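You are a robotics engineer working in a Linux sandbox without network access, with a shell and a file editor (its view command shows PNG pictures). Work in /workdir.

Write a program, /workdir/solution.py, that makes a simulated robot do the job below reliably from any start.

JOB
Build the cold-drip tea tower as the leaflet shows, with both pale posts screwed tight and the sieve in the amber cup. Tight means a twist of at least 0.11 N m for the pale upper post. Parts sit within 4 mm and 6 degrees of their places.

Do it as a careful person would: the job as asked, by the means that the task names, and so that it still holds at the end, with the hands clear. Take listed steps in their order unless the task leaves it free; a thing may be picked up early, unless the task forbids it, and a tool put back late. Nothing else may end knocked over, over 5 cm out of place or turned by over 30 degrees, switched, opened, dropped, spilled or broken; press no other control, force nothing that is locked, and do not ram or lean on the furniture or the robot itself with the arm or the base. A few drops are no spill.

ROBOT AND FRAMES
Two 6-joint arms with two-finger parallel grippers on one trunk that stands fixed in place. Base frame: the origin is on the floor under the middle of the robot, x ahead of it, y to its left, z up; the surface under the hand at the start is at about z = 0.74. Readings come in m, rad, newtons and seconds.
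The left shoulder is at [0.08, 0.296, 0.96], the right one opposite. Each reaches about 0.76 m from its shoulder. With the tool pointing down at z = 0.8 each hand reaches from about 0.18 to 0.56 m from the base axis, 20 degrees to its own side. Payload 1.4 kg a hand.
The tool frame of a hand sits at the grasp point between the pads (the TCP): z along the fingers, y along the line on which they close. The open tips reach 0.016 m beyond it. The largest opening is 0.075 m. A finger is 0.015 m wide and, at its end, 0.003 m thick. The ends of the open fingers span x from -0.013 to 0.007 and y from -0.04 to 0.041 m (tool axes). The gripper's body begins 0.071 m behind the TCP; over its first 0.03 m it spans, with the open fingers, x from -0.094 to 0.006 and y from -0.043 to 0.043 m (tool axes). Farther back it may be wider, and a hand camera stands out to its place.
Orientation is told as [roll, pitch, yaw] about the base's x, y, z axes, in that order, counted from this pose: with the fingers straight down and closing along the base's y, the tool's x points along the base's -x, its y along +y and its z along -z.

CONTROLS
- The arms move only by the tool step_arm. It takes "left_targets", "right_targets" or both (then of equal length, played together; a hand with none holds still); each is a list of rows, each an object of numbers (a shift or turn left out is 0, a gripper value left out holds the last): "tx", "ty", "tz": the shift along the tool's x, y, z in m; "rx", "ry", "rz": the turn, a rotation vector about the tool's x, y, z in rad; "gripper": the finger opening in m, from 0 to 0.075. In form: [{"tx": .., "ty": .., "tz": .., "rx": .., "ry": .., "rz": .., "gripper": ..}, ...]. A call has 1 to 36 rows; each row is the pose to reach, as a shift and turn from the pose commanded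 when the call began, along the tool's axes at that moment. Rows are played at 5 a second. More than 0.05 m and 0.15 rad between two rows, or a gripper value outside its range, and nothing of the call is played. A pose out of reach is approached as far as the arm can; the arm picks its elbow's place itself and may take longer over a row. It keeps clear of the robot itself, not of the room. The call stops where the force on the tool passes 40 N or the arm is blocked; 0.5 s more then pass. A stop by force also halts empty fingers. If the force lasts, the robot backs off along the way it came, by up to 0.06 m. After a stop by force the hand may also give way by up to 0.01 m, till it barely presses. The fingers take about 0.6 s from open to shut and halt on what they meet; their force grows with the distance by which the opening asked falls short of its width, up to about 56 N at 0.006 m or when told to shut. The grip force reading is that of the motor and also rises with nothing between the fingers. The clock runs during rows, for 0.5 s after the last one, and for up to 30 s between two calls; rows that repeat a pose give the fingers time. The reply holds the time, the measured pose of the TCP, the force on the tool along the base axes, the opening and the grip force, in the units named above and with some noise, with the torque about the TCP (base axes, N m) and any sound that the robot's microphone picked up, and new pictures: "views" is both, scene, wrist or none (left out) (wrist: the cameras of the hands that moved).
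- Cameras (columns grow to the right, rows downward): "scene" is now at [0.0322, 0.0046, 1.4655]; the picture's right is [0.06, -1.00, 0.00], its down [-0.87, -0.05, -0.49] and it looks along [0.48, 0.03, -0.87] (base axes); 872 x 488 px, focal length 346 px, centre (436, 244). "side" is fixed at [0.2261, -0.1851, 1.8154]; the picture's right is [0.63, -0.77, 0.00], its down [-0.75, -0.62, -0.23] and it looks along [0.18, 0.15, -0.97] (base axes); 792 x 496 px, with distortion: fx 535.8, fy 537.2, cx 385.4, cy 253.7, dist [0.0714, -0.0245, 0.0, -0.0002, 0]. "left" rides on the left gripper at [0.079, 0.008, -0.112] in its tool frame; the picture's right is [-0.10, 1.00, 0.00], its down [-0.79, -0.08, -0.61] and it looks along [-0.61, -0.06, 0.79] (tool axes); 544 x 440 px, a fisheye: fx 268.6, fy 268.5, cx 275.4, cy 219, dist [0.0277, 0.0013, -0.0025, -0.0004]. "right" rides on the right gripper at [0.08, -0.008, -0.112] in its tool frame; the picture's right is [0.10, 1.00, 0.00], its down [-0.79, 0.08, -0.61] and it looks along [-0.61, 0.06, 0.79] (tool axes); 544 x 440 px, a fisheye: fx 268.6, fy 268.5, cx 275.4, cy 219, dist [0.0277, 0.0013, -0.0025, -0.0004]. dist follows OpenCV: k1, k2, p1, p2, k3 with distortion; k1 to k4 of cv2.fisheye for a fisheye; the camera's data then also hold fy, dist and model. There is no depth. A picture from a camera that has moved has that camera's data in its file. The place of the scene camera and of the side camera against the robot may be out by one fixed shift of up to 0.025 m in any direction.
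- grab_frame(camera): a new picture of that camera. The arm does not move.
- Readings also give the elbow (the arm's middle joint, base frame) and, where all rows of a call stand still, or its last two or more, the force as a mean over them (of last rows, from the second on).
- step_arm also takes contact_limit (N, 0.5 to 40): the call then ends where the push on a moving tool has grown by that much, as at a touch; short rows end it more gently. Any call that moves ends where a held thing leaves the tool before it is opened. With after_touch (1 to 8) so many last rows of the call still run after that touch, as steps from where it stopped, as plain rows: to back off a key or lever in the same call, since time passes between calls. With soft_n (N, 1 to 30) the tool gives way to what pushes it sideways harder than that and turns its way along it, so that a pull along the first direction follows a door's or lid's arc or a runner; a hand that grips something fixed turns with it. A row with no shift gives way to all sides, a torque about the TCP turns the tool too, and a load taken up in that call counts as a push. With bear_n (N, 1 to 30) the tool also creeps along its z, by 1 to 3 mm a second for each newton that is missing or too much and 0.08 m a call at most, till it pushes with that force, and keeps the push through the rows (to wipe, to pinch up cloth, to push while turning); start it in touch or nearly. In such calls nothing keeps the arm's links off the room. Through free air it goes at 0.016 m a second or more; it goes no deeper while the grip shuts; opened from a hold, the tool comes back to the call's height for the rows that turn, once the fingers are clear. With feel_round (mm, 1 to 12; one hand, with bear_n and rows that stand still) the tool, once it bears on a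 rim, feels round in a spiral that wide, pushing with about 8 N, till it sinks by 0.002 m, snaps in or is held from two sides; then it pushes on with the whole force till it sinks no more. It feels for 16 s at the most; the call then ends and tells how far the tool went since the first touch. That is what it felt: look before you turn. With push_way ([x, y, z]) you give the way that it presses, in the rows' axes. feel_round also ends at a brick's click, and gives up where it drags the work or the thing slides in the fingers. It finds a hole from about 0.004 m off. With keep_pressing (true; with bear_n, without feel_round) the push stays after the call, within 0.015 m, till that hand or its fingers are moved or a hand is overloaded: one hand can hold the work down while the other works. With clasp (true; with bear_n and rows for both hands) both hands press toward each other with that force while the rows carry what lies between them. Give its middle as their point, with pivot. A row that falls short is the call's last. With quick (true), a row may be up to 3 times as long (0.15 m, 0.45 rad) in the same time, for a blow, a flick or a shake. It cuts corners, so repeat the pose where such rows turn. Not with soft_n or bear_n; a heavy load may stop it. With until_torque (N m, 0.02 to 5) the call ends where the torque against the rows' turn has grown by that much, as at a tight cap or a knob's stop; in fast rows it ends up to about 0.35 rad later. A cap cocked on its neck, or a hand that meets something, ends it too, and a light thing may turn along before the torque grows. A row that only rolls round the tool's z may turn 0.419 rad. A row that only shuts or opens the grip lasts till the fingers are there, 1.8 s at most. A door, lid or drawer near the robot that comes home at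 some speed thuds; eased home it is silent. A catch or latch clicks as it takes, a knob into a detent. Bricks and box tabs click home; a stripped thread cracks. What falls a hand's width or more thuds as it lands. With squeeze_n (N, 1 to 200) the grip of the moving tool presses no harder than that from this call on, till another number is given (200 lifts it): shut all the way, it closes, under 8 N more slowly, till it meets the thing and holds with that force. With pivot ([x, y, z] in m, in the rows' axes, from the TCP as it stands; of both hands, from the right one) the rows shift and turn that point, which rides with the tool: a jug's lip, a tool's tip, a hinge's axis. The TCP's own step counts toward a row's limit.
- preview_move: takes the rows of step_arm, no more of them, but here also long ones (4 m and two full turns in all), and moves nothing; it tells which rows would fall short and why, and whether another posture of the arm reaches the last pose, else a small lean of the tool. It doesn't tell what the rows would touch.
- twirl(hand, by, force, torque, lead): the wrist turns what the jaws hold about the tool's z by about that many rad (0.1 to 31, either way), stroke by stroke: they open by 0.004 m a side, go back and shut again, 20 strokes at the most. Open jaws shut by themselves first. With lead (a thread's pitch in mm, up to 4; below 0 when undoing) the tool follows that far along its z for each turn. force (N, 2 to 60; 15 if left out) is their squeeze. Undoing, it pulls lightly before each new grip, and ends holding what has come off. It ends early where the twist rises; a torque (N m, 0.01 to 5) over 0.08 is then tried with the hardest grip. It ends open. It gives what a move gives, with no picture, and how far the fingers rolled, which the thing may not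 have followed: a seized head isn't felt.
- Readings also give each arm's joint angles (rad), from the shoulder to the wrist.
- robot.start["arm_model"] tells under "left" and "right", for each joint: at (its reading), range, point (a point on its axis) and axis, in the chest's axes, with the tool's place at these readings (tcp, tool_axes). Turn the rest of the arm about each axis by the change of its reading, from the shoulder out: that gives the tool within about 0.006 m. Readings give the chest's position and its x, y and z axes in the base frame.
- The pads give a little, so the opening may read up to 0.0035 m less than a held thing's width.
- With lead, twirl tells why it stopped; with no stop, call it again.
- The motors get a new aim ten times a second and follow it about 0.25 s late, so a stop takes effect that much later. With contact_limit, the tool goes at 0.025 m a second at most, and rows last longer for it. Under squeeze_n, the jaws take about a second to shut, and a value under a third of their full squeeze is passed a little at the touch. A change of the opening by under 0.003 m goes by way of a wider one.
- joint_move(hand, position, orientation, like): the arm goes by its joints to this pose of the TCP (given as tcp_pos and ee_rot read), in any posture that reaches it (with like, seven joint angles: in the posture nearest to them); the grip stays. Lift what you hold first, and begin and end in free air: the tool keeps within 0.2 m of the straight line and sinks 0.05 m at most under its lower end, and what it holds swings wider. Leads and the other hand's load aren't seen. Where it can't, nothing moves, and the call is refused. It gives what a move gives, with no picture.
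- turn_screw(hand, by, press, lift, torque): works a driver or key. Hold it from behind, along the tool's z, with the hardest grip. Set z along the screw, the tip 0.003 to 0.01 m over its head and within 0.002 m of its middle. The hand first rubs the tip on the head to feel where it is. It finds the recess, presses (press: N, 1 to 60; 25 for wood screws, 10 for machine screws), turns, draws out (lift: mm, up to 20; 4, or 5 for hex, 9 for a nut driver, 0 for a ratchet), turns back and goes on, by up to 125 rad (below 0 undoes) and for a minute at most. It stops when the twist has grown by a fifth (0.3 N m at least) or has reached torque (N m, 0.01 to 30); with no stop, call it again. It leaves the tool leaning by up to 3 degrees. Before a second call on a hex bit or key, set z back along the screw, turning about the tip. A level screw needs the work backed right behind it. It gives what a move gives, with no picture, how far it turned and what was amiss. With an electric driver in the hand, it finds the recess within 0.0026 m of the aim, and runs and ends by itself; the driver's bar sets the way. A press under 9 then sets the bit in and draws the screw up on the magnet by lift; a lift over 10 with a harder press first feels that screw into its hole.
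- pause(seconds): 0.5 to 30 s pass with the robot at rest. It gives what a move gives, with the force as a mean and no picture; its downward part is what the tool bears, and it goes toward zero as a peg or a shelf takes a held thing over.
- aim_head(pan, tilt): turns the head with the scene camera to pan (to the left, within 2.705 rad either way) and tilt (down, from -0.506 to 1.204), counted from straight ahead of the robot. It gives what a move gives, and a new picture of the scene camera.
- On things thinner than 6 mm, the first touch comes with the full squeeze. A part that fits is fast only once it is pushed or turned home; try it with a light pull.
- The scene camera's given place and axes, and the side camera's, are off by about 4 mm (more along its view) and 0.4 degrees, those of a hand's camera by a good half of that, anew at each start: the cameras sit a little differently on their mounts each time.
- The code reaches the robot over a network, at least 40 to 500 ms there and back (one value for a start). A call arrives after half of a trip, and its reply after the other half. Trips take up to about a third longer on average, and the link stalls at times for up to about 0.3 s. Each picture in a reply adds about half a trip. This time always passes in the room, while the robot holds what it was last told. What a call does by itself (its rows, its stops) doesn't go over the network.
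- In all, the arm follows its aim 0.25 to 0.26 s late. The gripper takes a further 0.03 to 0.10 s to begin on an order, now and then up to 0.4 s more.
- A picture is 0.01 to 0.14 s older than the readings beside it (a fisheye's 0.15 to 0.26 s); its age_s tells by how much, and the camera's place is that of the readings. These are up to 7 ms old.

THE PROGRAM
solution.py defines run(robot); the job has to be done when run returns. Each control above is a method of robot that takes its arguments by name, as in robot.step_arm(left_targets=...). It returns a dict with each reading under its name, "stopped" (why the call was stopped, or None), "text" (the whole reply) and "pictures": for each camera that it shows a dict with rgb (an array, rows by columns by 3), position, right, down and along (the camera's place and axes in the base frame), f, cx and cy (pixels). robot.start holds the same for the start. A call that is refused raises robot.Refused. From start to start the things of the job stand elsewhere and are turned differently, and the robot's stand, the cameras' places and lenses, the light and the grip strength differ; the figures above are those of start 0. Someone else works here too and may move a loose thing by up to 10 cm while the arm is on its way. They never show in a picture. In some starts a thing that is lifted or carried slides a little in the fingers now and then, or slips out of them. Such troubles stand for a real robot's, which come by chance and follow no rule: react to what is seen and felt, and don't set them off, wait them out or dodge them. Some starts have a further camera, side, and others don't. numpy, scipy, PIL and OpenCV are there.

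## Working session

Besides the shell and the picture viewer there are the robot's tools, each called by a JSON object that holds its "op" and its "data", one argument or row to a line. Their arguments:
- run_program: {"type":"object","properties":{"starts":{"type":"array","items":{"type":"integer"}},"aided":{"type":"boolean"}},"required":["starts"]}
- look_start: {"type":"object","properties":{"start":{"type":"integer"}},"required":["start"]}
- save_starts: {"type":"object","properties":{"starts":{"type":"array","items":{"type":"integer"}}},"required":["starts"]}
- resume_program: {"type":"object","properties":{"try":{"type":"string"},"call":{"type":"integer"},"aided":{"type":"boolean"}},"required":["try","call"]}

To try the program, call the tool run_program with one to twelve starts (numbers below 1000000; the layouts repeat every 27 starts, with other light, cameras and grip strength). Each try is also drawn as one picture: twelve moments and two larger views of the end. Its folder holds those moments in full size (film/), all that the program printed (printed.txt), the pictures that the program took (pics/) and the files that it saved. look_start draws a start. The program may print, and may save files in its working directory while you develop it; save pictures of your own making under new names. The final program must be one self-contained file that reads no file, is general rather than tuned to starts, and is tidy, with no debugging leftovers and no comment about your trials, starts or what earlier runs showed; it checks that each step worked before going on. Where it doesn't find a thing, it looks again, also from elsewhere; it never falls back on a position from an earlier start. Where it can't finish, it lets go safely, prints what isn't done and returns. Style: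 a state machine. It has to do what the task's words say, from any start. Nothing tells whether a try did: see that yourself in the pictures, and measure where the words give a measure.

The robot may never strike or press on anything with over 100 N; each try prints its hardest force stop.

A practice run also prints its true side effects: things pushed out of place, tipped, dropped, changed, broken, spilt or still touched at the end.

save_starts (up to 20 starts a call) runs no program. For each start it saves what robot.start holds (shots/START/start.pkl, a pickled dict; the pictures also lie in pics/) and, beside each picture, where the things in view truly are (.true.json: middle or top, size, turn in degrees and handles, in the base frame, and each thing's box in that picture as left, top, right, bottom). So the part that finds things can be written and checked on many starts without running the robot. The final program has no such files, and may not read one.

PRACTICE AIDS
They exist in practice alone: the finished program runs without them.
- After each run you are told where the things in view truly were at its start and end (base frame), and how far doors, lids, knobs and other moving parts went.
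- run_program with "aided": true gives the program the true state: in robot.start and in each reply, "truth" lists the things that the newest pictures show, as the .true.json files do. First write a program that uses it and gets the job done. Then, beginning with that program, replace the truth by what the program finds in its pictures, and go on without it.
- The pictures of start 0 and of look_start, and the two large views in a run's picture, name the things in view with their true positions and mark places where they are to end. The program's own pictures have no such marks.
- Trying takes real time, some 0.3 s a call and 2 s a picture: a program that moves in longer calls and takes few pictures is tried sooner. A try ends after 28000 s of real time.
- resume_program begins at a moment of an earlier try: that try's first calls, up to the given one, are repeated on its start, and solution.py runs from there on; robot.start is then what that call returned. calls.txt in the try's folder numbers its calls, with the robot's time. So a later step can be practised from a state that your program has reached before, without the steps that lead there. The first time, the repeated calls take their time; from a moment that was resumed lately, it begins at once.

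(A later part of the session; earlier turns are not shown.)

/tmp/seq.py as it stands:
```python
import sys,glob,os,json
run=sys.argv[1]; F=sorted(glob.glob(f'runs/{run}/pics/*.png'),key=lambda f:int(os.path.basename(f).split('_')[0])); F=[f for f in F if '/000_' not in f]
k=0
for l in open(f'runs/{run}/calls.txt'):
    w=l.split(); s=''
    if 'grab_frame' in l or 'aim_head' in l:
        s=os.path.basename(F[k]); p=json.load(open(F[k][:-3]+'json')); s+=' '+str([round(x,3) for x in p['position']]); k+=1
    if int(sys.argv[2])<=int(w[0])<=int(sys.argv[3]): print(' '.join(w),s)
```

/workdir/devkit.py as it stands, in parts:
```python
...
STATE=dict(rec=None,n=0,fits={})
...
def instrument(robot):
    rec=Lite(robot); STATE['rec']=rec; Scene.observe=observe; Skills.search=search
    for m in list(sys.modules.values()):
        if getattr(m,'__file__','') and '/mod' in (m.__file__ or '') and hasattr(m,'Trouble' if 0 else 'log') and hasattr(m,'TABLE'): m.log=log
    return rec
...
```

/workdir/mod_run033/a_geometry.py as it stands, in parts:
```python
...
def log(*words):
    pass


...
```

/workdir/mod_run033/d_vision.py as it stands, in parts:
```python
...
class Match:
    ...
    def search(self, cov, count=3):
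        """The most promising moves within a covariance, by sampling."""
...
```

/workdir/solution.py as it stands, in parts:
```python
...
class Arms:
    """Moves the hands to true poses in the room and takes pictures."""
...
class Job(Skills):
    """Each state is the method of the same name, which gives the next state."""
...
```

```bash
cd /workdir; python3 - <<'E'
import glob,re,collections
# grasps used in logged runs for the glass parts and what became of them
for f in sorted(glob.glob('runs/02[4-7]_start*/log.txt')+glob.glob('runs/03[12]_start*/log.txt')):
    L=open(f).read().split('\n'); out=[]
    for i,l in enumerate(L):
        m=re.search(r'plan (\w+) (\S+) (\S+) (\S+)',l)
        if m and float(m[4])>.05 and float(m[4])<.058 and m[4]!='0.057':
            nxt=' '.join(L[i+1:i+16]); h=re.search(r'held (\S+) \[(.*?)\]',nxt)
            if float(m[3]) not in range(0,136,15) or float(m[3])==45: out.append((re.search(r'TAKE (\w+)',nxt) and re.search(r'TAKE (\w+ ?\w*)',nxt)[1][:5],m[1][0],m[3],h and h[1],'slip' if 'slipped' in nxt and 'INJECT drop' not in nxt else ''))
    print(f.split('/')[1],out)
E
grep -l "slipped" runs/*/printed.txt | xargs grep -c slipped
```

```text
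024_start62 [('beake', 'l', '45', None, ''), ('blue ', 'r', '45', None, '')]
024_start64 [('beake', 'r', '45', None, '')]
024_start69 [('amber', 'r', '45', None, '')]
024_start74 [('beake', 'r', '45', None, '')]
024_start77 [('beake', 'r', '45', None, '')]
024_start80 [('amber', 'l', '45', None, '')]
025_start56 [('beake', 'r', '45', None, ''), ('amber', 'r', '52', None, ''), ('blue ', 'l', '45', None, '')]
025_start57 [('amber', 'r', '52', None, ''), ('blue ', 'r', '45', None, '')]
025_start58 [('beake', 'r', '45', None, ''), ('amber', 'r', '52', None, ''), ('blue ', 'r', '45', None, '')]
025_start59 [('beake', 'r', '45', None, ''), ('amber', 'r', '52', None, ''), ('blue ', 'l', '45', None, '')]
025_start60 [('beake', 'l', '45', None, ''), ('amber', 'l', '52', None, ''), ('blue ', 'r', '45', None, '')]
025_start63 [('beake', 'r', '45', None, ''), ('amber', 'l', '52', None, ''), ('blue ', 'r', '45', None, '')]
026_start119 [('beake', 'l', '45', '0.0536', ''), ('amber', 'l', '52', '0.053', ''), ('blue ', 'r', '45', '0.0569', '')]
026_start147 [('beake', 'r', '45', '0.0537', ''), ('amber', 'l', '57', None, ''), ('amber', 'l', '52', '0.0532', ''), ('blue ', 'r', '52', '0.0574', '')]
026_start178 [('amber', 'r', '45', '0.0525', ''), ('blue ', 'r', '45', '0.0574', '')]
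026_start206 [('beake', 'r', '45', '0.0534', ''), ('amber', 'l', '52', '0.0528', ''), ('blue ', 'r', '45', '0.0572', '')]
026_start235 [('beake', 'l', '45', '0.053', ''), ('amber', 'l', '57', '0.0526', ''), ('blue ', 'l', '52', '0.0575', '')]
026_start264 [('amber', 'l', '57', '0.0528', ''), ('blue ', 'r', '45', '0.0571', '')]
027_start319 [('beake', 'r', '45', '0.0535', ''), ('amber', 'r', '57', '0.0529', ''), ('blue ', 'r', '45', '0.0573', '')]
027_start348 [('beake', 'l', '45', '0.0533', ''), ('amber', 'r', '57', '0.0528', ''), ('blue ', 'r', '70', '0.0571', '')]
027_start376 [('beake', 'l', '45', '0.0534', ''), ('amber', 'r', '57', '0.053', ''), ('blue ', 'l', '45', '0.0573', '')]
027_start393 [('amber', 'r', '52', '0.0536', ''), ('blue ', 'l', '61', None, ''), ('blue ', 'l', '64', '0.0567', '')]
027_start428 [('beake', 'r', '45', '0.0535', ''), ('amber', 'l', '64', '0.0526', ''), ('blue ', 'r', '52', '0.0572', '')]
027_start432 [('beake', 'r', '45', '0.0532', ''), ('amber', 'l', '52', '0.053', ''), ('blue ', 'r', '52', '0.0571', ''), ('blue ', 'l', '70', '0.0573', 'slip'), ('blue ', 'l', '61', '0.0574', '')]
031_start801 [('beake', 'r', '45', None, ''), ('beake', 'r', '52', '0.0534', ''), ('beake', 'r', '52', '0.0532', '')]
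031_start805 [('beake', 'r', '45', '0.0534', ''), ('amber', 'r', '57', '0.0529', ''), ('amber', 'r', '61', '0.0529', '')]
031_start812 [('beake', 'r', '45', '0.0535', ''), ('amber', 'r', '52', '0.0529', ''), ('amber', 'l', '52', '0.053', ''), ('blue ', 'l', '45', '0.0571', '')]
031_start817 [('blue ', 'r', '61', '0.0572', ''), ('blue ', 'l', '52', '0.0574', ''), ('lid c', 'r', '111', '0.0565', '')]
031_start823 [('beake', 'l', '45', None, ''), ('beake', 'l', '45', None, ''), ('beake', 'l', '45', '0.0536', '')]
031_start830 [('beake', 'l', '45', '0.0532', ''), ('amber', 'r', '57', '0.053', '')]
032_start840 []
032_start845 [('beake', 'l', '45', '0.0536', ''), ('amber', 'r', '57', '0.0532', '')]
032_start849 [('beake', 'r', '45', '0.0533', ''), ('amber', 'l', '57', '0.0532', ''), ('amber', 'l', '57', '0.053', ''), ('blue ', 'r', '52', '0.0571', ''), ('blue ', 'r', '52', '0.0576', '')]
032_start852 [('amber', 'r', '52', '0.0531', ''), ('amber', 'r', '70', '0.0533', ''), ('blue ', 'l', '64', '0.0572', ''), ('blue ', 'r', '52', '0.0566', '')]
032_start856 [('beake', 'l', '45', '0.0529', '')]
032_start861 [('beake', 'l', '45', '0.0534', ''), ('beake', 'r', '45', '0.0533', ''), ('amber', 'r', '57', '0.0529', ''), ('blue ', 'l', '45', '0.0569', '')]
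runs/027_start432/printed.txt:2
runs/028_start500/printed.txt:5
runs/028_start503/printed.txt:2
runs/028_start506/printed.txt:2
runs/028_start509/printed.txt:1
runs/028_start512/printed.txt:6
runs/028_start515/printed.txt:1
runs/031_start801/printed.txt:5
runs/031_start805/printed.txt:5
runs/031_start812/printed.txt:6
runs/031_start817/printed.txt:5
runs/031_start823/printed.txt:4
runs/031_start830/printed.txt:2
runs/032_start840/printed.txt:3
runs/032_start845/printed.txt:5
runs/032_start849/printed.txt:5
runs/032_start852/printed.txt:5
runs/032_start856/printed.txt:5
runs/032_start861/printed.txt:5
runs/033_start1308/printed.txt:1
runs/034_start2044/printed.txt:2
```

```bash
cd /workdir; python3 /tmp/seq.py 034_start2240 1 110 | awk '{printf "%s:%s:%s%s ", $1,$2,substr($4,1,5),($5?"("$5 $6 $7 $8")":"")}'; echo; echo; python3 /tmp/seq.py 034_start2015 60 250 | awk '{printf "%s:%s%s ", $1,substr($4,1,2),($5?"("$5")":"")}'
```

```text
1:1.6:aim_h(001_scene.png[0.037,0.007,1.471]) 2:4.6:step_ 3:8.7:step_ 4:10.1:pause 5:10.4:grab_(006_scene.png[0.037,0.007,1.471]) 6:10.9:grab_(007_left.png[0.159,0.509,1.071]) 7:11.4:grab_(008_right.png[0.158,-0.509,1.073]) 8:46.0:step_ 9:48.3:step_ 10:49.6:pause 11:49.9:grab_(013_scene.png[0.037,0.007,1.471]) 12:50.4:grab_(014_left.png[0.394,0.157,0.987]) 13:50.9:grab_(015_right.png[0.246,-0.442,1.017]) 14:76.5:step_ 15:77.9:pause 16:78.3:grab_(019_scene.png[0.037,0.007,1.471]) 17:78.8:grab_(020_left.png[0.394,0.157,0.987]) 18:79.2:grab_(021_right.png[0.377,-0.236,0.994]) 19:94.3:pause 20:94.6:grab_(024_scene.png[0.037,0.007,1.471]) 21:102.5:step_ 22:104.0:pause 23:104.3:grab_(028_scene.png[0.037,0.007,1.471]) 24:106.4:pause 25:106.8:grab_(030_right.png[0.23,-0.118,1.048]) 26:109.6:step_ 27:110.9:pause 28:111.2:grab_(034_right.png[0.231,-0.117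,0.971]) 29:113.3:step_ 30:114.6:pause 31:114.9:grab_(037_right.png[0.216,-0.099,0.95]) 32:117.3:step_ 33:118.3:step_ 34:121.2:pause 35:122.2:joint 36:124.8:step_ 37:126.2:pause 38:126.5:grab_(046_scene.png[0.037,0.007,1.471]) 39:127.1:grab_(047_left.png[0.394,0.157,0.986]) 40:127.6:grab_(048_right.png[0.229,-0.118,0.975]) 41:136.5:pause 42:136.9:grab_(051_scene.png[0.037,0.007,1.471]) 43:141.0:step_ 44:142.4:pause 45:142.7:grab_(054_scene.png[0.037,0.007,1.471]) 46:144.9:pause 47:145.2:grab_(056_right.png[0.225,-0.117,1.048]) 48:148.1:step_ 49:149.4:pause 50:149.8:grab_(059_right.png[0.224,-0.118,0.972]) 51:151.9:step_ 52:153.2:pause 53:153.6:grab_(063_right.png[0.213,-0.101,0.949]) 54:155.6:step_ 55:158.4:pause 56:159.6:joint 57:162.3:step_ 58:163.6:pause 59:163.9:grab_(070_scene.png[0.037,0.007,1.471]) 60:164.4:grab_(071_left.png[0.394,0.157,0.986]) 61:164.9:grab_(072_right.png[0.229,-0.125,0.982]) 62:174.9:pause 63:175.2:grab_(075_scene.png[0.037,0.007,1.471]) 64:179.3:step_ 65:180.7:pause 66:181.1:grab_(078_scene.png[0.037,0.007,1.471]) 67:183.2:pause 68:183.5:grab_(080_right.png[0.221,-0.119,1.048]) 69:186.2:step_ 70:187.6:pause 71:187.9:grab_(083_right.png[0.221,-0.12,0.971]) 72:190.1:step_ 73:191.4:pause 74:191.7:grab_(087_right.png[0.211,-0.102,0.95]) 75:193.8:step_ 76:196.6:pause 77:197.7:joint 78:200.3:step_ 79:201.6:pause 80:201.9:grab_(094_scene.png[0.037,0.007,1.471]) 81:202.4:grab_(095_left.png[0.394,0.156,0.986]) 82:202.9:grab_(096_right.png[0.226,-0.126,0.981]) 83:212.1:pause 84:212.4:grab_(098_scene.png[0.037,0.007,1.471]) 85:216.7:step_ 86:218.0:pause 87:218.3:grab_(101_scene.png[0.037,0.007,1.471]) 88:220.4:pause 89:220.7:grab_(103_right.png[0.236,-0.112,1.05]) 90:223.5:step_ 91:224.8:pause 92:225.3:grab_(106_right.png[0.235,-0.112,0.973]) 93:227.4:step_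 94:228.8:pause 95:229.1:grab_(109_right.png[0.219,-0.096,0.95]) 96:231.4:step_ 97:232.8:step_ 98:234.4:step_ 99:237.0:step_ 100:238.3:pause 101:238.6:grab_(116_right.png[0.208,-0.079,0.964]) 102:240.4:joint 103:245.5:step_ 104:248.4:step_ 105:253.9:step_ 106:255.3:pause 107:255.6:grab_(123_right.png[0.264,0.032,0.986]) 108:256.1:grab_(124_left.png[0.229,0.26,0.854]) 109:259.5:step_ 110:260.9:pause 

60:pa 61:gr(074_left.png) 62:st 63:pa 64:gr(078_left.png) 65:st 66:st 67:st 68:st 69:st 70:pa 71:gr(086_left.png) 72:st 73:st 74:st 75:pa 76:gr(093_left.png) 77:gr(094_right.png) 78:st 79:pa 80:gr(097_left.png) 81:gr(098_right.png) 82:st 83:st 84:st 85:st 86:st 87:st 88:st 89:st 90:st 91:st 92:st 93:st 94:st 95:st 96:st 97:st 98:st 99:st 100:st 101:st 102:st 103:st 104:st 105:st 106:st 107:st 108:st 109:st 110:st 111:st 112:pa 113:gr(134_left.png) 114:gr(135_right.png) 115:st 116:pa 117:gr(138_left.png) 118:gr(139_right.png) 119:st 120:pa 121:gr(143_left.png) 122:gr(144_right.png) 123:st 124:st 125:st 126:st 127:st 128:st 129:st 130:st 131:st 132:st 133:st 134:st 135:st 136:st 137:st 138:st 139:st 140:st 141:st 142:st 143:pa 144:gr(168_left.png) 145:gr(169_right.png) 146:st 147:pa 148:gr(172_left.png) 149:gr(173_right.png) 150:st 151:pa 152:gr(176_left.png) 153:gr(177_right.png) 154:st 155:st 156:st 157:st 158:st 159:st 160:st 161:st 162:st 163:st 164:st 165:st 166:st 167:st 168:st 169:st 170:st 171:st 172:st 173:st 174:pa 175:gr(201_left.png) 176:gr(202_right.png) 177:st 178:pa 179:gr(206_left.png) 180:gr(207_right.png) 181:st 182:pa 183:gr(210_left.png) 184:gr(211_right.png) 185:st 186:st 187:st 188:st 189:st 190:st 191:st 192:st 193:st 194:st 195:st 196:st 197:st 198:st 199:st 200:pa 201:gr(229_left.png) 202:gr(230_right.png) 203:st 204:pa 205:pa 206:gr(235_left.png) 207:st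 208:st 209:pa 210:gr(239_left.png) 211:gr(240_right.png) 212:st 213:pa 214:gr(244_left.png) 215:gr(245_right.png) 216:st 217:st 218:st 219:st 220:st 221:st 222:st 223:st 224:st 225:st 226:st 227:st 228:st 229:st 230:st 231:st 232:st 233:st 234:st 235:st 236:st 237:st 238:pa 239:gr(270_left.png) 240:gr(271_right.png) 241:st 242:pa 243:gr(274_left.png) 244:gr(275_right.png) 245:st 246:pa 247:gr(279_left.png) 248:gr(280_right.png) 249:st 250:st 
```

```bash
cd /workdir; python3 - <<'E'
import cv2,numpy as np
def g(run,n,crop=None):
    im=cv2.imread(f'runs/{run}/pics/'+n+'.png')
    if crop: im=im[crop[1]:crop[3],crop[0]:crop[2]]
    im=cv2.resize(im,(480,388),interpolation=cv2.INTER_CUBIC); im=(255*(im/255)**.7).astype(np.uint8); cv2.putText(im,n,(4,16),0,.55,(0,255,255),2); return im
A,B='034_start2240','034_start2015'
ims=[g(A,'037_right'),g(A,'046_scene',(330,180,630,422)),g(A,'109_right'),g(A,'116_right'),g(B,'097_left',(150,40,400,242)),g(B,'098_right',(130,20,430,262)),g(B,'134_left',(150,40,400,242)),g(B,'135_right',(130,20,430,262))]
cv2.imwrite('/tmp/v.png',np.vstack([np.hstack(ims[:4]),np.hstack(ims[4:])]))
E
```

```text
(no output)
```

View /tmp/v.png

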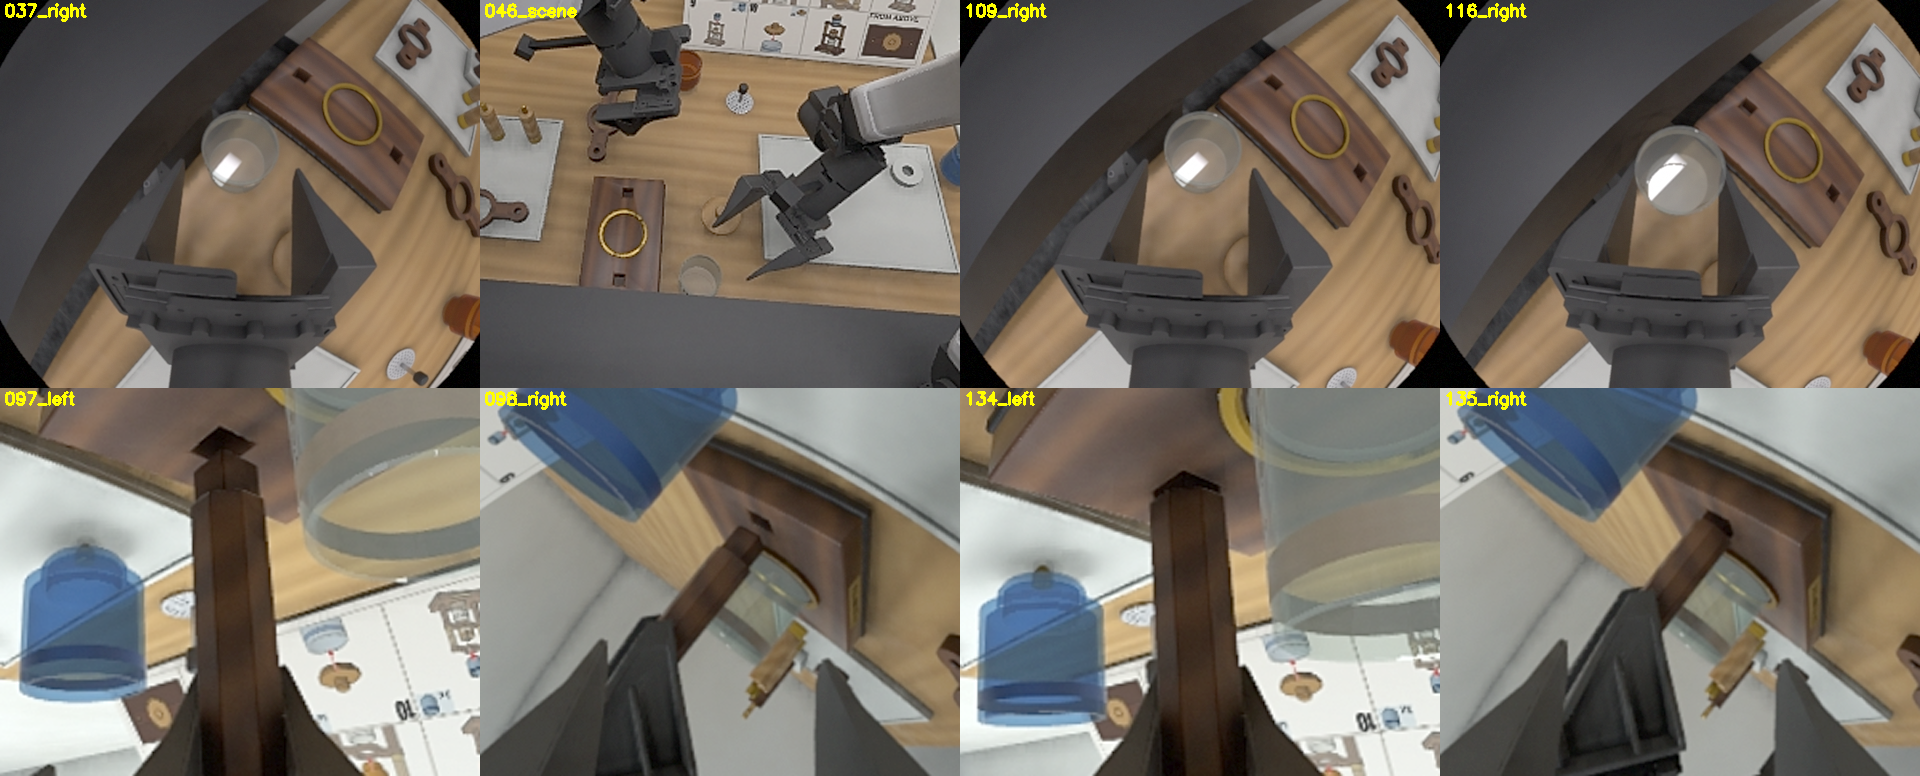

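```bash
cd /workdir; cat > stub3.py <<'E'
import os; os.environ['OMP_NUM_THREADS']=os.environ['OPENBLAS_NUM_THREADS']='1'
import sys; sys.path.insert(0,'/workdir')
import devkit
from devkit import *
_call=Arms.call
def call(self,control,**kw):
    r=_call(self,control,**kw)
    if control=='step_arm' and ('contact_limit' in kw or sys._getframe(2).f_code.co_name=='creep'):
        s='left' if 'left_targets' in kw else 'right'; h=self.scene.hands[s]
        devkit.log('F',s[0],np.round(r[s+'_wrist_force'],1).tolist(),np.round(h.q,2).tolist() if 'contact_limit' in kw else None)
    return r
Arms.call=call
def run(robot):
    job=STATE['job']=Job(instrument(robot)); job.todo=job.todo[:3]; job.run(); pickle.dump(STATE['rec'].truth,open('truth.pkl','wb'))
E
cp stub3.py solution.py
```

```text
(no output)
```

{"op": "run_program", "data": {
  "starts": [2240,2015],
  "aided": true
}}

```text
start 2240: the program ran to its end; ended at 312 s after 153 calls; force stops 0; side effects: none; picture: runs/035_start2240/film.png
truly, at the start (base frame, m): tower plinth middle [0.258, 0.052, 0.755], turned -180.0 degrees; dark lower post middle [0.411, 0.401, 0.811], turned -90.0 degrees; dark lower post middle [0.411, 0.341, 0.811], turned -90.0 degrees; wooden yoke middle [0.283, 0.271, 0.754], turned -90.0 degrees; wooden yoke middle [0.454, 0.103, 0.746], turned 175.0 degrees; glass beaker middle [0.201, -0.055, 0.769], turned -74.0 degrees; amber brewing cup middle [0.539, -0.023, 0.77], turned -89.0 degrees; steel sieve middle [0.506, -0.119, 0.765], turned -108.0 degrees; blue water flask middle [0.395, -0.446, 0.776], turned 155.0 degrees; wooden flask lid middle [0.301, -0.086, 0.754], turned -44.0 degrees; pale upper post middle [0.41, 0.271, 0.795], turned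 90.0 degrees; pale upper post middle [0.41, 0.211, 0.795], turned 90.0 degrees; post board middle [0.346, 0.306, 0.753], turned -90.0 degrees; glassware board middle [0.342, -0.282, 0.75], turned -90.0 degrees
truly, at the end (base frame, m): tower plinth middle [0.258, 0.052, 0.755], turned -180.0 degrees; dark lower post middle [0.32, 0.052, 0.81], turned 179.0 degrees; dark lower post middle [0.196, 0.052, 0.81], turned -1.0 degrees; wooden yoke middle [0.283, 0.271, 0.754], turned -90.0 degrees; wooden yoke middle [0.454, 0.103, 0.746], turned 175.0 degrees; glass beaker middle [0.259, 0.05, 0.795], turned -68.0 degrees; amber brewing cup middle [0.539, -0.023, 0.77], turned -89.0 degrees; steel sieve middle [0.506, -0.119, 0.765], turned -108.0 degrees; blue water flask middle [0.395, -0.446, 0.776], turned 155.0 degrees; wooden flask lid middle [0.301, -0.086, 0.754], turned -44.0 degrees; pale upper post middle [0.41, 0.271, 0.795], turned 90.0 degrees; pale upper post middle [0.41, 0.211, 0.795], turned 90.0 degrees; post board middle [0.346, 0.306, 0.753], turned -90.0 degrees; glassware board middle [0.342, -0.282, 0.75], turned -90.0 degrees
done: beaker
done: first dark post
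done: second dark post

start 2015: the program ran to its end; ended at 306 s after 176 calls; force stops 0; side effects: none; picture: runs/035_start2015/film.png
truly, at the start (base frame, m): tower plinth middle [0.438, -0.006, 0.755], turned -83.0 degrees; dark lower post middle [0.45, 0.373, 0.811], turned -93.0 degrees; dark lower post middle [0.447, 0.313, 0.811], turned -93.0 degrees; wooden yoke middle [0.267, 0.017, 0.746], turned 139.0 degrees; wooden yoke middle [0.382, 0.317, 0.754], turned -93.0 degrees; glass beaker middle [0.583, -0.057, 0.769], turned 52.0 degrees; amber brewing cup middle [0.275, -0.136, 0.77], turned -54.0 degrees; steel sieve middle [0.571, -0.212, 0.765], turned 54.0 degrees; blue water flask middle [0.463, -0.176, 0.784], turned 137.0 degrees; wooden flask lid middle [0.472, -0.431, 0.754], turned 150.0 degrees; pale upper post middle [0.443, 0.243, 0.795], turned 87.0 degrees; pale upper post middle [0.44, 0.183, 0.795], turned 87.0 degrees; post board middle [0.38, 0.282, 0.753], turned -93.0 degrees; glassware board middle [0.416, -0.258, 0.75], turned -90.0 degrees
truly, at the end (base frame, m): tower plinth middle [0.438, -0.006, 0.755], turned -83.0 degrees; dark lower post middle [0.445, -0.067, 0.81], turned -83.0 degrees; dark lower post middle [0.43, 0.056, 0.81], turned -84.0 degrees; wooden yoke middle [0.267, 0.017, 0.746], turned 139.0 degrees; wooden yoke middle [0.382, 0.317, 0.754], turned -93.0 degrees; glass beaker middle [0.438, -0.005, 0.795], turned 107.0 degrees; amber brewing cup middle [0.275, -0.136, 0.77], turned -54.0 degrees; steel sieve middle [0.571, -0.212, 0.765], turned 54.0 degrees; blue water flask middle [0.463, -0.176, 0.784], turned 137.0 degrees; wooden flask lid middle [0.472, -0.431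, 0.754], turned 150.0 degrees; pale upper post middle [0.443, 0.243, 0.795], turned 87.0 degrees; pale upper post middle [0.44, 0.183, 0.795], turned 87.0 degrees; post board middle [0.38, 0.282, 0.753], turned -93.0 degrees; glassware board middle [0.416, -0.258, 0.75], turned -90.0 degrees
trouble: the beaker slipped
done: beaker
done: first dark post
done: second dark post
```

```bash
cd /workdir; cp solution_033.py solution.py; grep -v "find\|doubted" runs/035_start2240/log.txt | cut -c1-260 | head -60
```

```text
c0 p0 t0 STATE START beaker
c3 p0 t9 STATE SURVEY beaker
c19 p9 t75 STATE CHOOSE beaker
c21 p10 t89 plan right -0.579 45 0.054 False
c21 p10 t89 STATE TAKE beaker
c26 p12 t100 approach 0.06 True [53.9 -0.3 -115.1 mm -0.1 -0.7 -0.1 deg]
c29 p13 t104 approach 0.03 True [-1.2 0.6 -60.7 mm 0.7 -0.2 -0.5 deg]
c32 p14 t108 approach 0.008 True [-1.9 -0.9 -30.3 mm 0.2 -0.4 -0.3 deg]
c33 p14 t110 F r (-0.2 -0.9 1.3) (0.48 0.56 2.32 0.45 0.74 -1.28)
c34 p14 t112 F r (0 -0.9 1.5) (0.5 0.58 2.33 0.4 0.75 -1.31)
c34 p14 t112 short [-0.8 -0.2 0.5 mm 0.3 -0.6 -0.3 deg]
c36 p14 t116 F r (-0.1 -1.1 -2.8) (0.5 0.45 2.33 0.53 0.75 -1.32)
c38 p15 t118 in hand (0.587 0.55)
c38 p15 t118 held 0.0534 [-0.0 -0.1 -1.1 mm -0.4 -1.9 -0.2 deg]
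c38 p15 t118 STATE DELIVER beaker
c44 p17 t133 in hand (0.512 0.528)
c49 p19 t142 above (True True) [-0.9 -1.7 9.6 mm -0.6 0.4 0.4 deg]
c50 p19 t143 F r (-0.2 0.6 -1.2)
c51 p19 t144 F r (1.3 -0.5 0.1)
c52 p19 t146 F r (-2.4 -1.7 0.1)
c53 p19 t147 F r (-2.4 -0.8 0.3)
c54 p19 t148 F r (-2.2 -2.5 1.1)
c55 p19 t150 F r (-1.9 -2.8 1.3)
c55 p19 t150 feed 0.4,-0.7,8.5/9.1 -0.1,-0.7,7.4/7.1 -0.4,-0.4,4.1/5.1 -0.3,0.4,2.5/3.1 0.4,0.0,0.7/1.1 0.5,0.1,0.6/0.3
c58 p21 t151 seated [-0.2 -1.1 0.8 mm -0.6 0.1 0.2 deg]
c60 p21 t156 STATE INSPECT beaker
c63 p23 t158 inspect True [-0.8 2.1 0.4 mm -0.2 0.1 -75.1 deg]
c63 p23 t158 STATE CHOOSE first dark post
c65 p24 t161 plan left -0.5 15 0.021 False
c65 p24 t161 STATE TAKE first dark post
c70 p26 t172 approach 0.06 True [4.4 2.0 -78.8 mm 0.4 -0.9 -1.4 deg]
c73 p27 t176 approach 0.03 True [1.1 1.1 -60.1 mm -0.3 -0.6 -0.5 deg]
c76 p28 t179 approach 0.008 True [-1.2 0.4 -29.4 mm -0.1 -0.2 -0.8 deg]
c77 p28 t182 F l (0.1 0.5 1.8) (-0.14 0.43 1.95 0.73 0.26 -1.42)
c78 p28 t184 F l (0.2 -0.4 2.1) (-0.14 0.45 1.97 0.7 0.26 -1.43)
c78 p28 t184 short [-0.3 1.0 -0.2 mm -0.4 -0.3 -0.1 deg]
c80 p28 t187 F l (0.4 0.1 -1.4) (-0.14 0.38 1.91 0.83 0.26 -1.44)
c82 p29 t189 in hand (0.657 0.587 0.629)
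c82 p29 t189 held 0.0201 [-0.7 0.1 -1.1 mm -1.3 -0.5 1.2 deg]
c82 p29 t189 STATE DELIVER first dark post
c86 p30 t203 in hand (0.666 0.636 0.605)
c90 p31 t209 above (True True) [-2.0 1.6 22.2 mm 0.2 0.1 0.3 deg]
c91 p31 t210 F l (1.2 -1.2 -0.6)
c92 p31 t211 F l (0.4 0 1.5)
c93 p31 t212 F l (-1.3 0.7 1)
c94 p31 t214 F l (1 1.4 1.3)
c95 p31 t215 F l (0.1 0.6 1.4)
c96 p31 t216 F l (-0.8 -0.5 1.4)
c97 p31 t218 F l (-0.1 -0.7 2.5)
c98 p31 t219 F l (1.3 -0.1 0.6)
c98 p31 t219 feed -0.4,-0.1,20.2/21.7 0.5,-0.9,18.5/19.7 0.4,-0.9,17.5/17.8 -0.0,-0.2,15.5/15.8 -0.3,-0.1,13.4/13.8 0.1,-0.8,8.1/8.8 0.2,-0.5,2.8/3.8 0.3,-0.3,0.3/1.1
c100 p32 t220 seated [-1.1 0.4 0.1 mm 0.3 0.5 -0.2 deg]
c102 p32 t224 STATE INSPECT first dark post
c104 p33 t226 inspect True [-0.7 0.1 0.6 mm 0.1 0.3 0.1 deg]
c104 p33 t226 STATE CHOOSE second dark post
c106 p34 t228 plan left -0.476 30 0.021 False
c106 p34 t228 STATE TAKE second dark post
c111 p36 t238 approach 0.06 True [-14.2 -1.0 -80.5 mm 1.4 -0.3 1.2 deg]
c114 p37 t242 approach 0.03 True [-0.1 1.3 -59.9 mm 0.2 -0.0 0.3 deg]
c117 p38 t246 approach 0.008 True [-0.3 0.4 -29.5 mm 0.4 -0.2 0.8 deg]
```

```bash
cd /workdir; grep -v "doubted" runs/035_start2015/log.txt | awk 'NR>18' | cut -c1-330 | head -110
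```

```text
c9 p4 t39 plan right -0.472 45 0.054 False
c9 p4 t39 STATE TAKE beaker
c14 p6 t48 approach 0.06 True [-57.6 -8.5 -101.4 mm 0.2 0.3 -2.3 deg]
c17 p7 t52 approach 0.03 True [0.4 -2.2 -60.2 mm 0.4 -0.2 0.4 deg]
c20 p8 t55 approach 0.008 True [-0.4 2.8 -29.4 mm -0.0 -0.2 -0.2 deg]
c21 p8 t57 F r (-4.5 -1.5 1.9) (0.5 0.82 1.54 -0.02 -0.26 -0.29)
c22 p8 t58 F r (-4 -0.8 1.3) (0.5 0.85 1.51 -0.02 -0.26 -0.29)
c22 p8 t58 short [-0.1 0.3 -0.6 mm 0.1 -0.2 -0.0 deg]
c24 p8 t63 F r (-0.4 0.9 -1.8) (0.5 0.8 1.47 0.08 -0.26 -0.29)
c26 p9 t64 in hand (0.143 0.2)
c26 p9 t64 held 0.0276 [-0.1 -0.0 -0.6 mm 0.0 -0.2 -0.0 deg]
c26 p9 t64 STATE DELIVER beaker
c26 p9 t64 STATE SET_ASIDE beaker
c27 p9 t74 stop step_arm stopped in row 1 (right hand): the held thing left the tool; the commanded pose is now the measured one
c27 p9 t74 KEY stopped in row 1 (right hand) the held thing left the tool; the commanded pose is now the measured one
c27 p9 t74 TROUBLE Trouble('the beaker slipped')
c27 p9 t74 STATE RECOVER beaker
c29 p9 t78 STATE SURVEY beaker
c33 p9 t79 find beaker 0.533 True ([0.583 -0.049 0.769] 0.288)
c33 p12 t79 STATE CHOOSE beaker
c35 p13 t94 plan left -0.454 52 0.054 False
c35 p13 t94 STATE TAKE beaker
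c41 p13 t109 again dark post -0.0619
c41 p14 t109 low (dark post s 0.438 0.683)
c43 p15 t111 approach 0.06 True [-61.2 8.8 -104.3 mm -0.6 0.5 1.2 deg]
c46 p16 t115 approach 0.03 True [1.3 2.5 -62.0 mm -0.5 0.0 -0.0 deg]
c49 p17 t118 approach 0.008 True [-0.3 1.2 -30.1 mm -0.7 -0.3 -0.5 deg]
c50 p17 t120 F l (-5.2 1.4 0.8) (-0.48 1.01 1.26 0.05 -0.49 -0.33)
c51 p17 t122 F l (-4.9 3.1 1.6) (-0.49 1.04 1.21 0.06 -0.49 -0.33)
c51 p17 t122 short [0.7 0.6 -0.5 mm 0.0 -0.2 0.1 deg]
c53 p17 t126 F l (-0.5 0.8 -2.3) (-0.49 0.98 1.18 0.15 -0.49 -0.33)
c55 p18 t127 in hand (0.585 0.54)
c55 p18 t127 held 0.0537 [0.6 0.1 0.3 mm -0.0 -0.5 -0.2 deg]
c55 p18 t127 STATE DELIVER beaker
c60 p20 t138 in hand (0.626 0.588)
c65 p22 t145 above (True True) [-2.1 -0.1 8.6 mm 0.1 0.5 -0.2 deg]
c66 p22 t146 F l (-1 1.5 1)
c67 p22 t147 F l (-2.6 2.6 0.8)
c68 p22 t148 F l (-0.5 -0.9 1.1)
c69 p22 t149 F l (-0.2 -1.5 -0.2)
c70 p22 t150 F l (-0.5 -0.7 0.8)
c71 p22 t151 F l (-2 1.9 1.1)
c72 p22 t152 F l (-2.1 1.4 0.8)
c72 p22 t152 feed -2.0,0.9,8.5/8.1 0.2,-0.6,7.9/7.6 0.3,-0.9,7.0/5.6 1.7,0.0,5.1/3.6 -1.3,0.5,3.1/2.9 -0.5,0.3,1.5/1.7 0.0,0.2,0.3/0.2
c75 p24 t153 seated [0.1 0.7 0.3 mm 0.2 0.4 -0.0 deg]
c77 p24 t158 STATE INSPECT beaker
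c80 p26 t159 inspect True [-0.3 0.6 0.1 mm 0.0 0.1 60.0 deg]
c80 p26 t159 STATE CHOOSE first dark post
c82 p27 t161 plan left -0.473 45 0.021 False
c82 p27 t161 STATE TAKE first dark post
c87 p29 t171 low (board l 0.381 0.543)
c87 p29 t171 approach 0.06 True [-26.4 -0.1 -84.0 mm 0.3 -0.3 -0.3 deg]
c90 p30 t174 low (board l 0.39 0.601)
c90 p30 t174 approach 0.03 True [0.5 -0.6 -59.5 mm -0.3 -0.3 -0.8 deg]
c93 p31 t178 approach 0.008 True [0.8 1.8 -30.2 mm 0.0 -0.0 0.5 deg]
c94 p31 t180 F l (0.2 0.3 1.7) (0.41 0.41 2.02 0.36 -0.73 -1.02)
c95 p31 t181 F l (-0.3 0.2 1.6) (0.4 0.43 2.03 0.33 -0.73 -1)
c95 p31 t181 short [0.0 0.7 -0.3 mm 0.1 -0.3 0.0 deg]
c97 p31 t185 F l (1 -0.1 -1.7) (0.4 0.36 1.98 0.45 -0.72 -0.99)
c99 p32 t186 in hand (0.793 0.753 0.686)
c99 p32 t186 held 0.0202 [0.8 0.1 -0.1 mm -0.2 0.0 0.2 deg]
c99 p32 t186 STATE DELIVER first dark post
c105 p34 t207 in hand (0.789 0.76 0.65)
c110 p36 t214 above (True True) [2.4 -0.2 22.3 mm 0.2 -0.2 -0.1 deg]
c111 p36 t215 F l (-1.4 2.8 1.3)
c112 p36 t216 F l (-3 3.4 -0.3)
c113 p36 t217 F l (-2.7 3.2 0)
c114 p36 t218 F l (-0.1 0 1.3)
c115 p36 t219 F l (1.6 0.1 2.3)
c116 p36 t220 F l (-0.3 1.1 1.4)
c117 p36 t221 F l (-0.3 -0.4 1.1)
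c118 p36 t222 F l (-0.6 -0.2 2)
c119 p36 t223 F l (-1.5 1.7 1.1)
c120 p36 t224 F l (0.6 -0.5 1.3)
c121 p36 t225 F l (-0.9 0.8 1.4)
c121 p36 t225 feed -1.0,1.8,20.8/21.8 -1.5,0.3,19.3/21.3 1.2,-0.6,19.3/20.3 0.5,-0.2,18.3/18.9 0.3,-0.2,17.3/16.9 -0.3,-0.5,14.7/14.9 -0.1,-0.1,12.8/12.9 0.3,0.0,7.6/7.9 -0.3,-0.4,1.8/2.9 -0.2,-0.5,0.9/1.1 -0.0,-0.3,0.6/0.3
c124 p38 t226 seated [0.4 0.1 -0.3 mm 0.7 -0.4 -0.1 deg]
c126 p38 t231 STATE INSPECT first dark post
c129 p40 t232 inspect True [0.1 0.2 -0.6 mm -0.4 0.1 -179.3 deg]
c129 p40 t232 STATE CHOOSE second dark post
c131 p41 t234 plan left -0.471 45 0.021 False
c131 p41 t234 STATE TAKE second dark post
c136 p43 t243 approach 0.06 True [-25.4 -1.3 -84.6 mm -0.2 -0.2 -1.0 deg]
c139 p44 t246 approach 0.03 True [-0.7 1.6 -59.3 mm 0.3 -0.2 0.1 deg]
c142 p45 t249 approach 0.008 True [-0.3 0.3 -29.8 mm 0.0 0.1 0.1 deg]
c143 p45 t252 F l (-1.1 0.1 1.1) (0.25 0.31 2.19 0.16 -0.66 -0.8)
c144 p45 t253 F l (-3 -0.4 0.9) (0.23 0.34 2.19 0.13 -0.66 -0.78)
c144 p45 t253 short [0.7 -1.2 -0.5 mm 0.4 -0.0 -0.0 deg]
c146 p45 t256 F l (0 -0.4 -1.4) (0.23 0.26 2.13 0.26 -0.65 -0.78)
c148 p46 t257 in hand (0.774 0.748 0.637)
c148 p46 t257 held 0.0202 [0.4 0.0 -0.3 mm -0.3 0.1 -0.2 deg]
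c148 p46 t257 STATE DELIVER second dark post
c153 p48 t271 in hand (0.786 0.759 0.693)
c158 p50 t278 above (True True) [0.1 0.9 21.1 mm 0.1 -0.1 -0.1 deg]
c159 p50 t279 F l (-1.1 0.5 0.7)
c160 p50 t280 F l (-0.6 -0.3 1.7)
c161 p50 t281 F l (-0.4 0.1 1)
c162 p50 t282 F l (-0.9 0.2 0.8)
c163 p50 t283 F l (-0.7 -0.3 1.8)
c164 p50 t284 F l (-0.4 -0.4 1.8)
c165 p50 t285 F l (-0.2 -0.4 2)
c166 p50 t286 F l (-0.1 0.5 1.3)
c166 p50 t286 feed -0.2,0.7,19.0/19.1 0.2,0.1,17.3/17.1 0.6,-0.3,15.8/15.1 0.2,-0.0,13.7/13.1 0.3,0.4,12.2/11.1 0.6,0.2,6.6/6.1 0.5,0.2,1.4/1.1 0.2,0.2,0.4/-0.3
c169 p52 t287 seated [-0.0 -0.1 0.2 mm 0.0 0.3 -0.6 deg]
c171 p52 t292 STATE INSPECT second dark post
c174 p54 t293 inspect True [-0.1 0.2 -0.3 mm 0.1 -0.1 178.7 deg]
c174 p54 t293 STATE CHOOSE ()
c174 p54 t293 STATE FINISH ()
```

```bash
cd /workdir && cmp solution.py solution_033.py && echo same && wc -l solution.py && ls mod && ls -d */ | head -50
```

```text
same
2266 solution.py
__pycache__
a_geometry.py
b_parts.py
b_shapes.py
c_belief.py
d_search.py
d_vision.py
dims.py
e_plan.py
f_motion.py
g_skills.py
h_states.py
__pycache__/
mod/
mod_0030/
mod_0720/
mod_1230/
mod_1310/
mod_2030/
mod_run021/
mod_run025/
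mod_run027/
mod_run029/
mod_run033/
old/
pics/
runs/
shots/
src/
start0/
tmp/
```

```bash
cd /workdir && grep -nE "truth|open\(|pickle|imwrite|np\.save|np\.load|\.save\(|debug|DEBUG|TODO|trial|earlier run|sleep|import " solution.py; echo ----; grep -n "print(" solution.py; echo ----; python3 -m pyflakes solution.py 2>&1 | head; wc -l mod/*.py
```

```text
7:import collections
8:import contextlib
9:import enum
10:import functools
11:import itertools
12:import os
17:import cv2
18:import numpy as np
19:from scipy.spatial import ConvexHull
20:from scipy.spatial.distance import cdist
21:from scipy.spatial.transform import Rotation
----
2223:        print(f"done: {self.todo.pop(0).name}")
2234:        print(f"trouble: {self.trouble}")
2256:        print(f"not done: {', '.join(step.name for step in self.todo) or 'clearing the hands'}")
----
python3.13: No module named pyflakes
   167 mod/a_geometry.py
   194 mod/b_parts.py
   189 mod/b_shapes.py
   191 mod/c_belief.py
   265 mod/d_search.py
   257 mod/d_vision.py
    78 mod/dims.py
   327 mod/e_plan.py
   123 mod/f_motion.py
   366 mod/g_skills.py
   204 mod/h_states.py
  2361 total
```

```bash
cd /workdir && cat mod/h_states.py
```

```text
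from g_skills import *

# ---------------------------------------------------------------- the state machine

State = enum.Enum("State", "START SURVEY CHOOSE TAKE DELIVER SET_ASIDE INSPECT SCREW RECOVER GIVE_UP FINISH DONE")
PATIENCE = 14
# Until the leaflet is found, the hands keep out of the far side of the table.
UNSEEN = Shape("unseen", opaque=False).solid(740, 1010, half=(150, 400), at=(730, -150))


class Job(Skills):
    """Each state is the method of the same name, which gives the next state."""

    def __init__(self, robot):
        super().__init__(robot)
        self.todo, self.failures, self.offers, self.eyes = list(STEPS), 0, 0, []
        self.plan = self.stopover = self.trouble = None

    def run(self):
        state = State.START
        while state is not State.DONE:
            log("STATE", state.name, self.todo and self.todo[0].name)
            try:
                state = getattr(self, state.name.lower())()
            except (Trouble, ValueError) as trouble:
                self.trouble, self.failures, state = trouble, self.failures + 1, State.RECOVER
                log("TROUBLE", repr(trouble))
            if self.failures >= PATIENCE and state is not State.DONE:
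                state = State.GIVE_UP

    def holder(self):
        return next((hand for hand in self.hands if hand.held), None)

    def start(self):
        """Calibrates the hands' cameras and takes up the lookout."""
        scene = self.scene
        for hand in self.hands:
            scene.find_mount(hand, View(self.arms.robot.start["pictures"][hand.side], hand.camera))
        for shape in (*LARGE, RACK, STAND, *SMALL):
            self.doubt(scene.add(shape.name, shape))
        self.built["plinth"] = scene.things[0]
        scene.add("unseen", UNSEEN).put(np.eye(4), spread(0, 0, 0, 0))
        picture = self.arms.call("aim_head", pan=0.08, tilt=1.0)["pictures"]["scene"]
        scene.head.put(picture_pose(picture), spread(14, 14, 0.5, 0.5))
        for hand in self.hands:
            self.park(hand)
        return State.SURVEY

    def survey(self):
        """Looks for the doubted things, from further and nearer viewpoints as long as some are left."""
        scene, visited = self.scene, []
        lately = {thing: hints[0] for thing, hints in self.doubted.items() if hints}
        standing = [thing for thing in self.doubted if thing.known()]
        while self.doubted:
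            self.search(lately)
            if any(t.shape is LEAFLET for t in scene.placed()):
                scene.things = [t for t in scene.things if t.shape is not UNSEEN]
            if len(visited) > 14 or not self.look_further(visited):
                break
        for thing in standing:
            if not thing.known():
                thing.put(lately[thing], spread(4, 2, 1, 4))
        self.doubted.clear()
        if not self.built["plinth"].known():
            self.doubt(self.built["plinth"])
            self.failures += PATIENCE // 2
            raise Trouble("the plinth is not to be found")
        return State.DELIVER if self.holder() else State.CHOOSE

    def choose(self):
        """Picks the part, the hand and the grasp for the next step, by way of a stopover if need be."""
        if not self.todo:
            return State.FINISH
        step, scene = self.todo[0], self.scene
        scene.slack = np.clip(0.2 * (self.failures - 1), 0, 0.75)
        if step.name in self.built:
            return State.SCREW
        self.glance()
        goal, parts = self.goal(step), [t for t in self.loose() if t.shape is step.shape]
        if not parts:
            for thing in scene.things:
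                if not thing.known():
                    self.doubt(thing)
            self.failures += PATIENCE // 3
            raise Trouble(f"the {step.name} is not to be found")
        for part in parts:
            if norm(middle(part.shape, part.world()) - middle(part.shape, goal)) < 0.03:
                parts = [part]
                if self.sits(part, step):
                    return self.accept(part, step)
        options = [take_option(scene, hand, part, part.world(), 0.03 * self.failures)
                   for part in parts for hand in self.hands]
        self.plan, self.stopover = journey(scene, options, goal, step.entry + 0.02, self.built["plinth"])
        log("plan", self.plan.hand.side, self.plan.rating, lean(self.plan.grasp @ pose(DOWN, np.zeros(3))) / DEG, self.plan.width, self.stopover is not None)
        if not np.isfinite(self.plan.rating):
            for part in parts:
                self.doubt(part)
            raise Trouble(f"no grasp brings the {step.name} to its place")
        return State.TAKE

    def take(self):
        self.offers = 0
        self.pick_up(self.plan)
        return State.DELIVER

    def deliver(self):
        """Puts the held part in its place in the tower, if it is held so that it can go there."""
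        hand, step = self.holder(), self.todo[0]
        rating, _ = delivery(self.scene, hand, self.goal(step), step.entry + 0.02)
        if self.stopover is not None or not np.isfinite(rating) or self.offers == 3:
            return State.SET_ASIDE
        self.offers += 1
        self.eyes = self.place(hand, step)
        self.release(hand)
        return State.INSPECT

    def set_aside(self):
        """Puts the held part down where it can be taken in a better way."""
        hand, step, plinth = self.holder(), self.todo[0], self.built["plinth"]
        part, places = hand.held, [self.stopover] if self.stopover is not None else []
        self.stopover = None
        if not places or not np.isfinite(delivery(self.scene, hand, places[0], 0.02)[0]):
            rated = [(delivery(self.scene, hand, T, 0.02)[0], T) for T in free_places(self.scene, plinth, part, 100)]
            rated = [(rating + max(onward(self.scene, part, T, self.goal(step), step.entry + 0.02), -9), T)
                     for rating, T in sorted(rated, key=lambda pair: -pair[0])[:12]]
            places = [T for rating, T in sorted(rated, key=lambda pair: -pair[0]) if np.isfinite(rating)]
        if not places:
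            self.put_back(hand)
            self.doubt(part)
            raise Trouble(f"there is no other place for the {part.name}")
        self.eyes = self.place(hand, Step("stopover", part.shape, ("plinth",), inv(plinth.world()) @ places[0], 0.0))
        self.release(hand)
        return State.INSPECT

    def inspect(self):
        """Sees where the part has come to rest."""
        part, step = self.plan.part, self.todo[0]
        shown = self.look(self.eyes, [part])
        log("inspect", part in shown, between(self.goal(step), part.world()))
        if part not in shown:
            self.doubt(part)
            raise Trouble(f"the {part.name} does not show where it was put")
        if self.sits(part, step):
            return self.accept(part, step)
        self.failures += 1
        return State.CHOOSE

    def sits(self, part, step):
        """Whether a part is in a step's place. A pale post on its stud has caught the thread and isn't lifted again."""
        miss = inv(self.goal(step)) @ part.world()
        if part.shape is PALE_POST:
            return norm(miss[:3, 3]) < 10 * MM and lean(miss) < 10 * DEG
        turned = abs(wrap(heading(miss), 2 * np.pi / part.shape.fold)) if part.shape.fold < WAYS else 0
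        return norm(miss[:2, 3]) < 3.2 * MM and abs(miss[2, 3]) < 2.6 * MM and max(lean(miss), turned) < 4 * DEG

    def accept(self, part, step):
        self.built[step.name] = part.attach(self.built["plinth"])
        return State.SCREW if step.shape is PALE_POST else self.advance()

    def advance(self):
        print(f"done: {self.todo.pop(0).name}")
        self.failures = 0
        return State.CHOOSE

    def screw(self):
        step = self.todo[0]
        self.tighten(self.built[step.name], self.built[step.on[0]])
        return self.advance()

    def recover(self):
        """Waits for things to come to rest, notes a part that has left the fingers and gets the hands free."""
        print(f"trouble: {self.trouble}")
        self.arms.call("pause", seconds=2.0)
        if self.todo and self.built.get(self.todo[0].name) in self.doubted:
            del self.built[self.todo[0].name]
        for hand in self.hands:
            if hand.held and hand.gap < EMPTY:
                part, hand.held, self.stopover = hand.held, None, None
                self.doubt(part, self.goal(self.todo[0]))
                part.base = part.parent = None
        for hand in self.hands:
            self.withdraw(hand)
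        if hand := self.holder():
            self.look([hand])
            self.find_in_hand(hand)
        return State.SURVEY

    def give_up(self):
        """Puts down what is held and takes the hands away."""
        for action in (self.recover, lambda: self.holder() and self.set_aside(),
                       lambda: self.holder() and self.put_back(self.holder()), self.finish):
            with contextlib.suppress(Trouble, ValueError):
                action()
        print(f"not done: {', '.join(step.name for step in self.todo) or 'clearing the hands'}")
        return State.DONE

    def finish(self):
        for hand in self.hands:
            self.stow(hand)
        return State.DONE


def run(robot):
    Job(robot).run()
```

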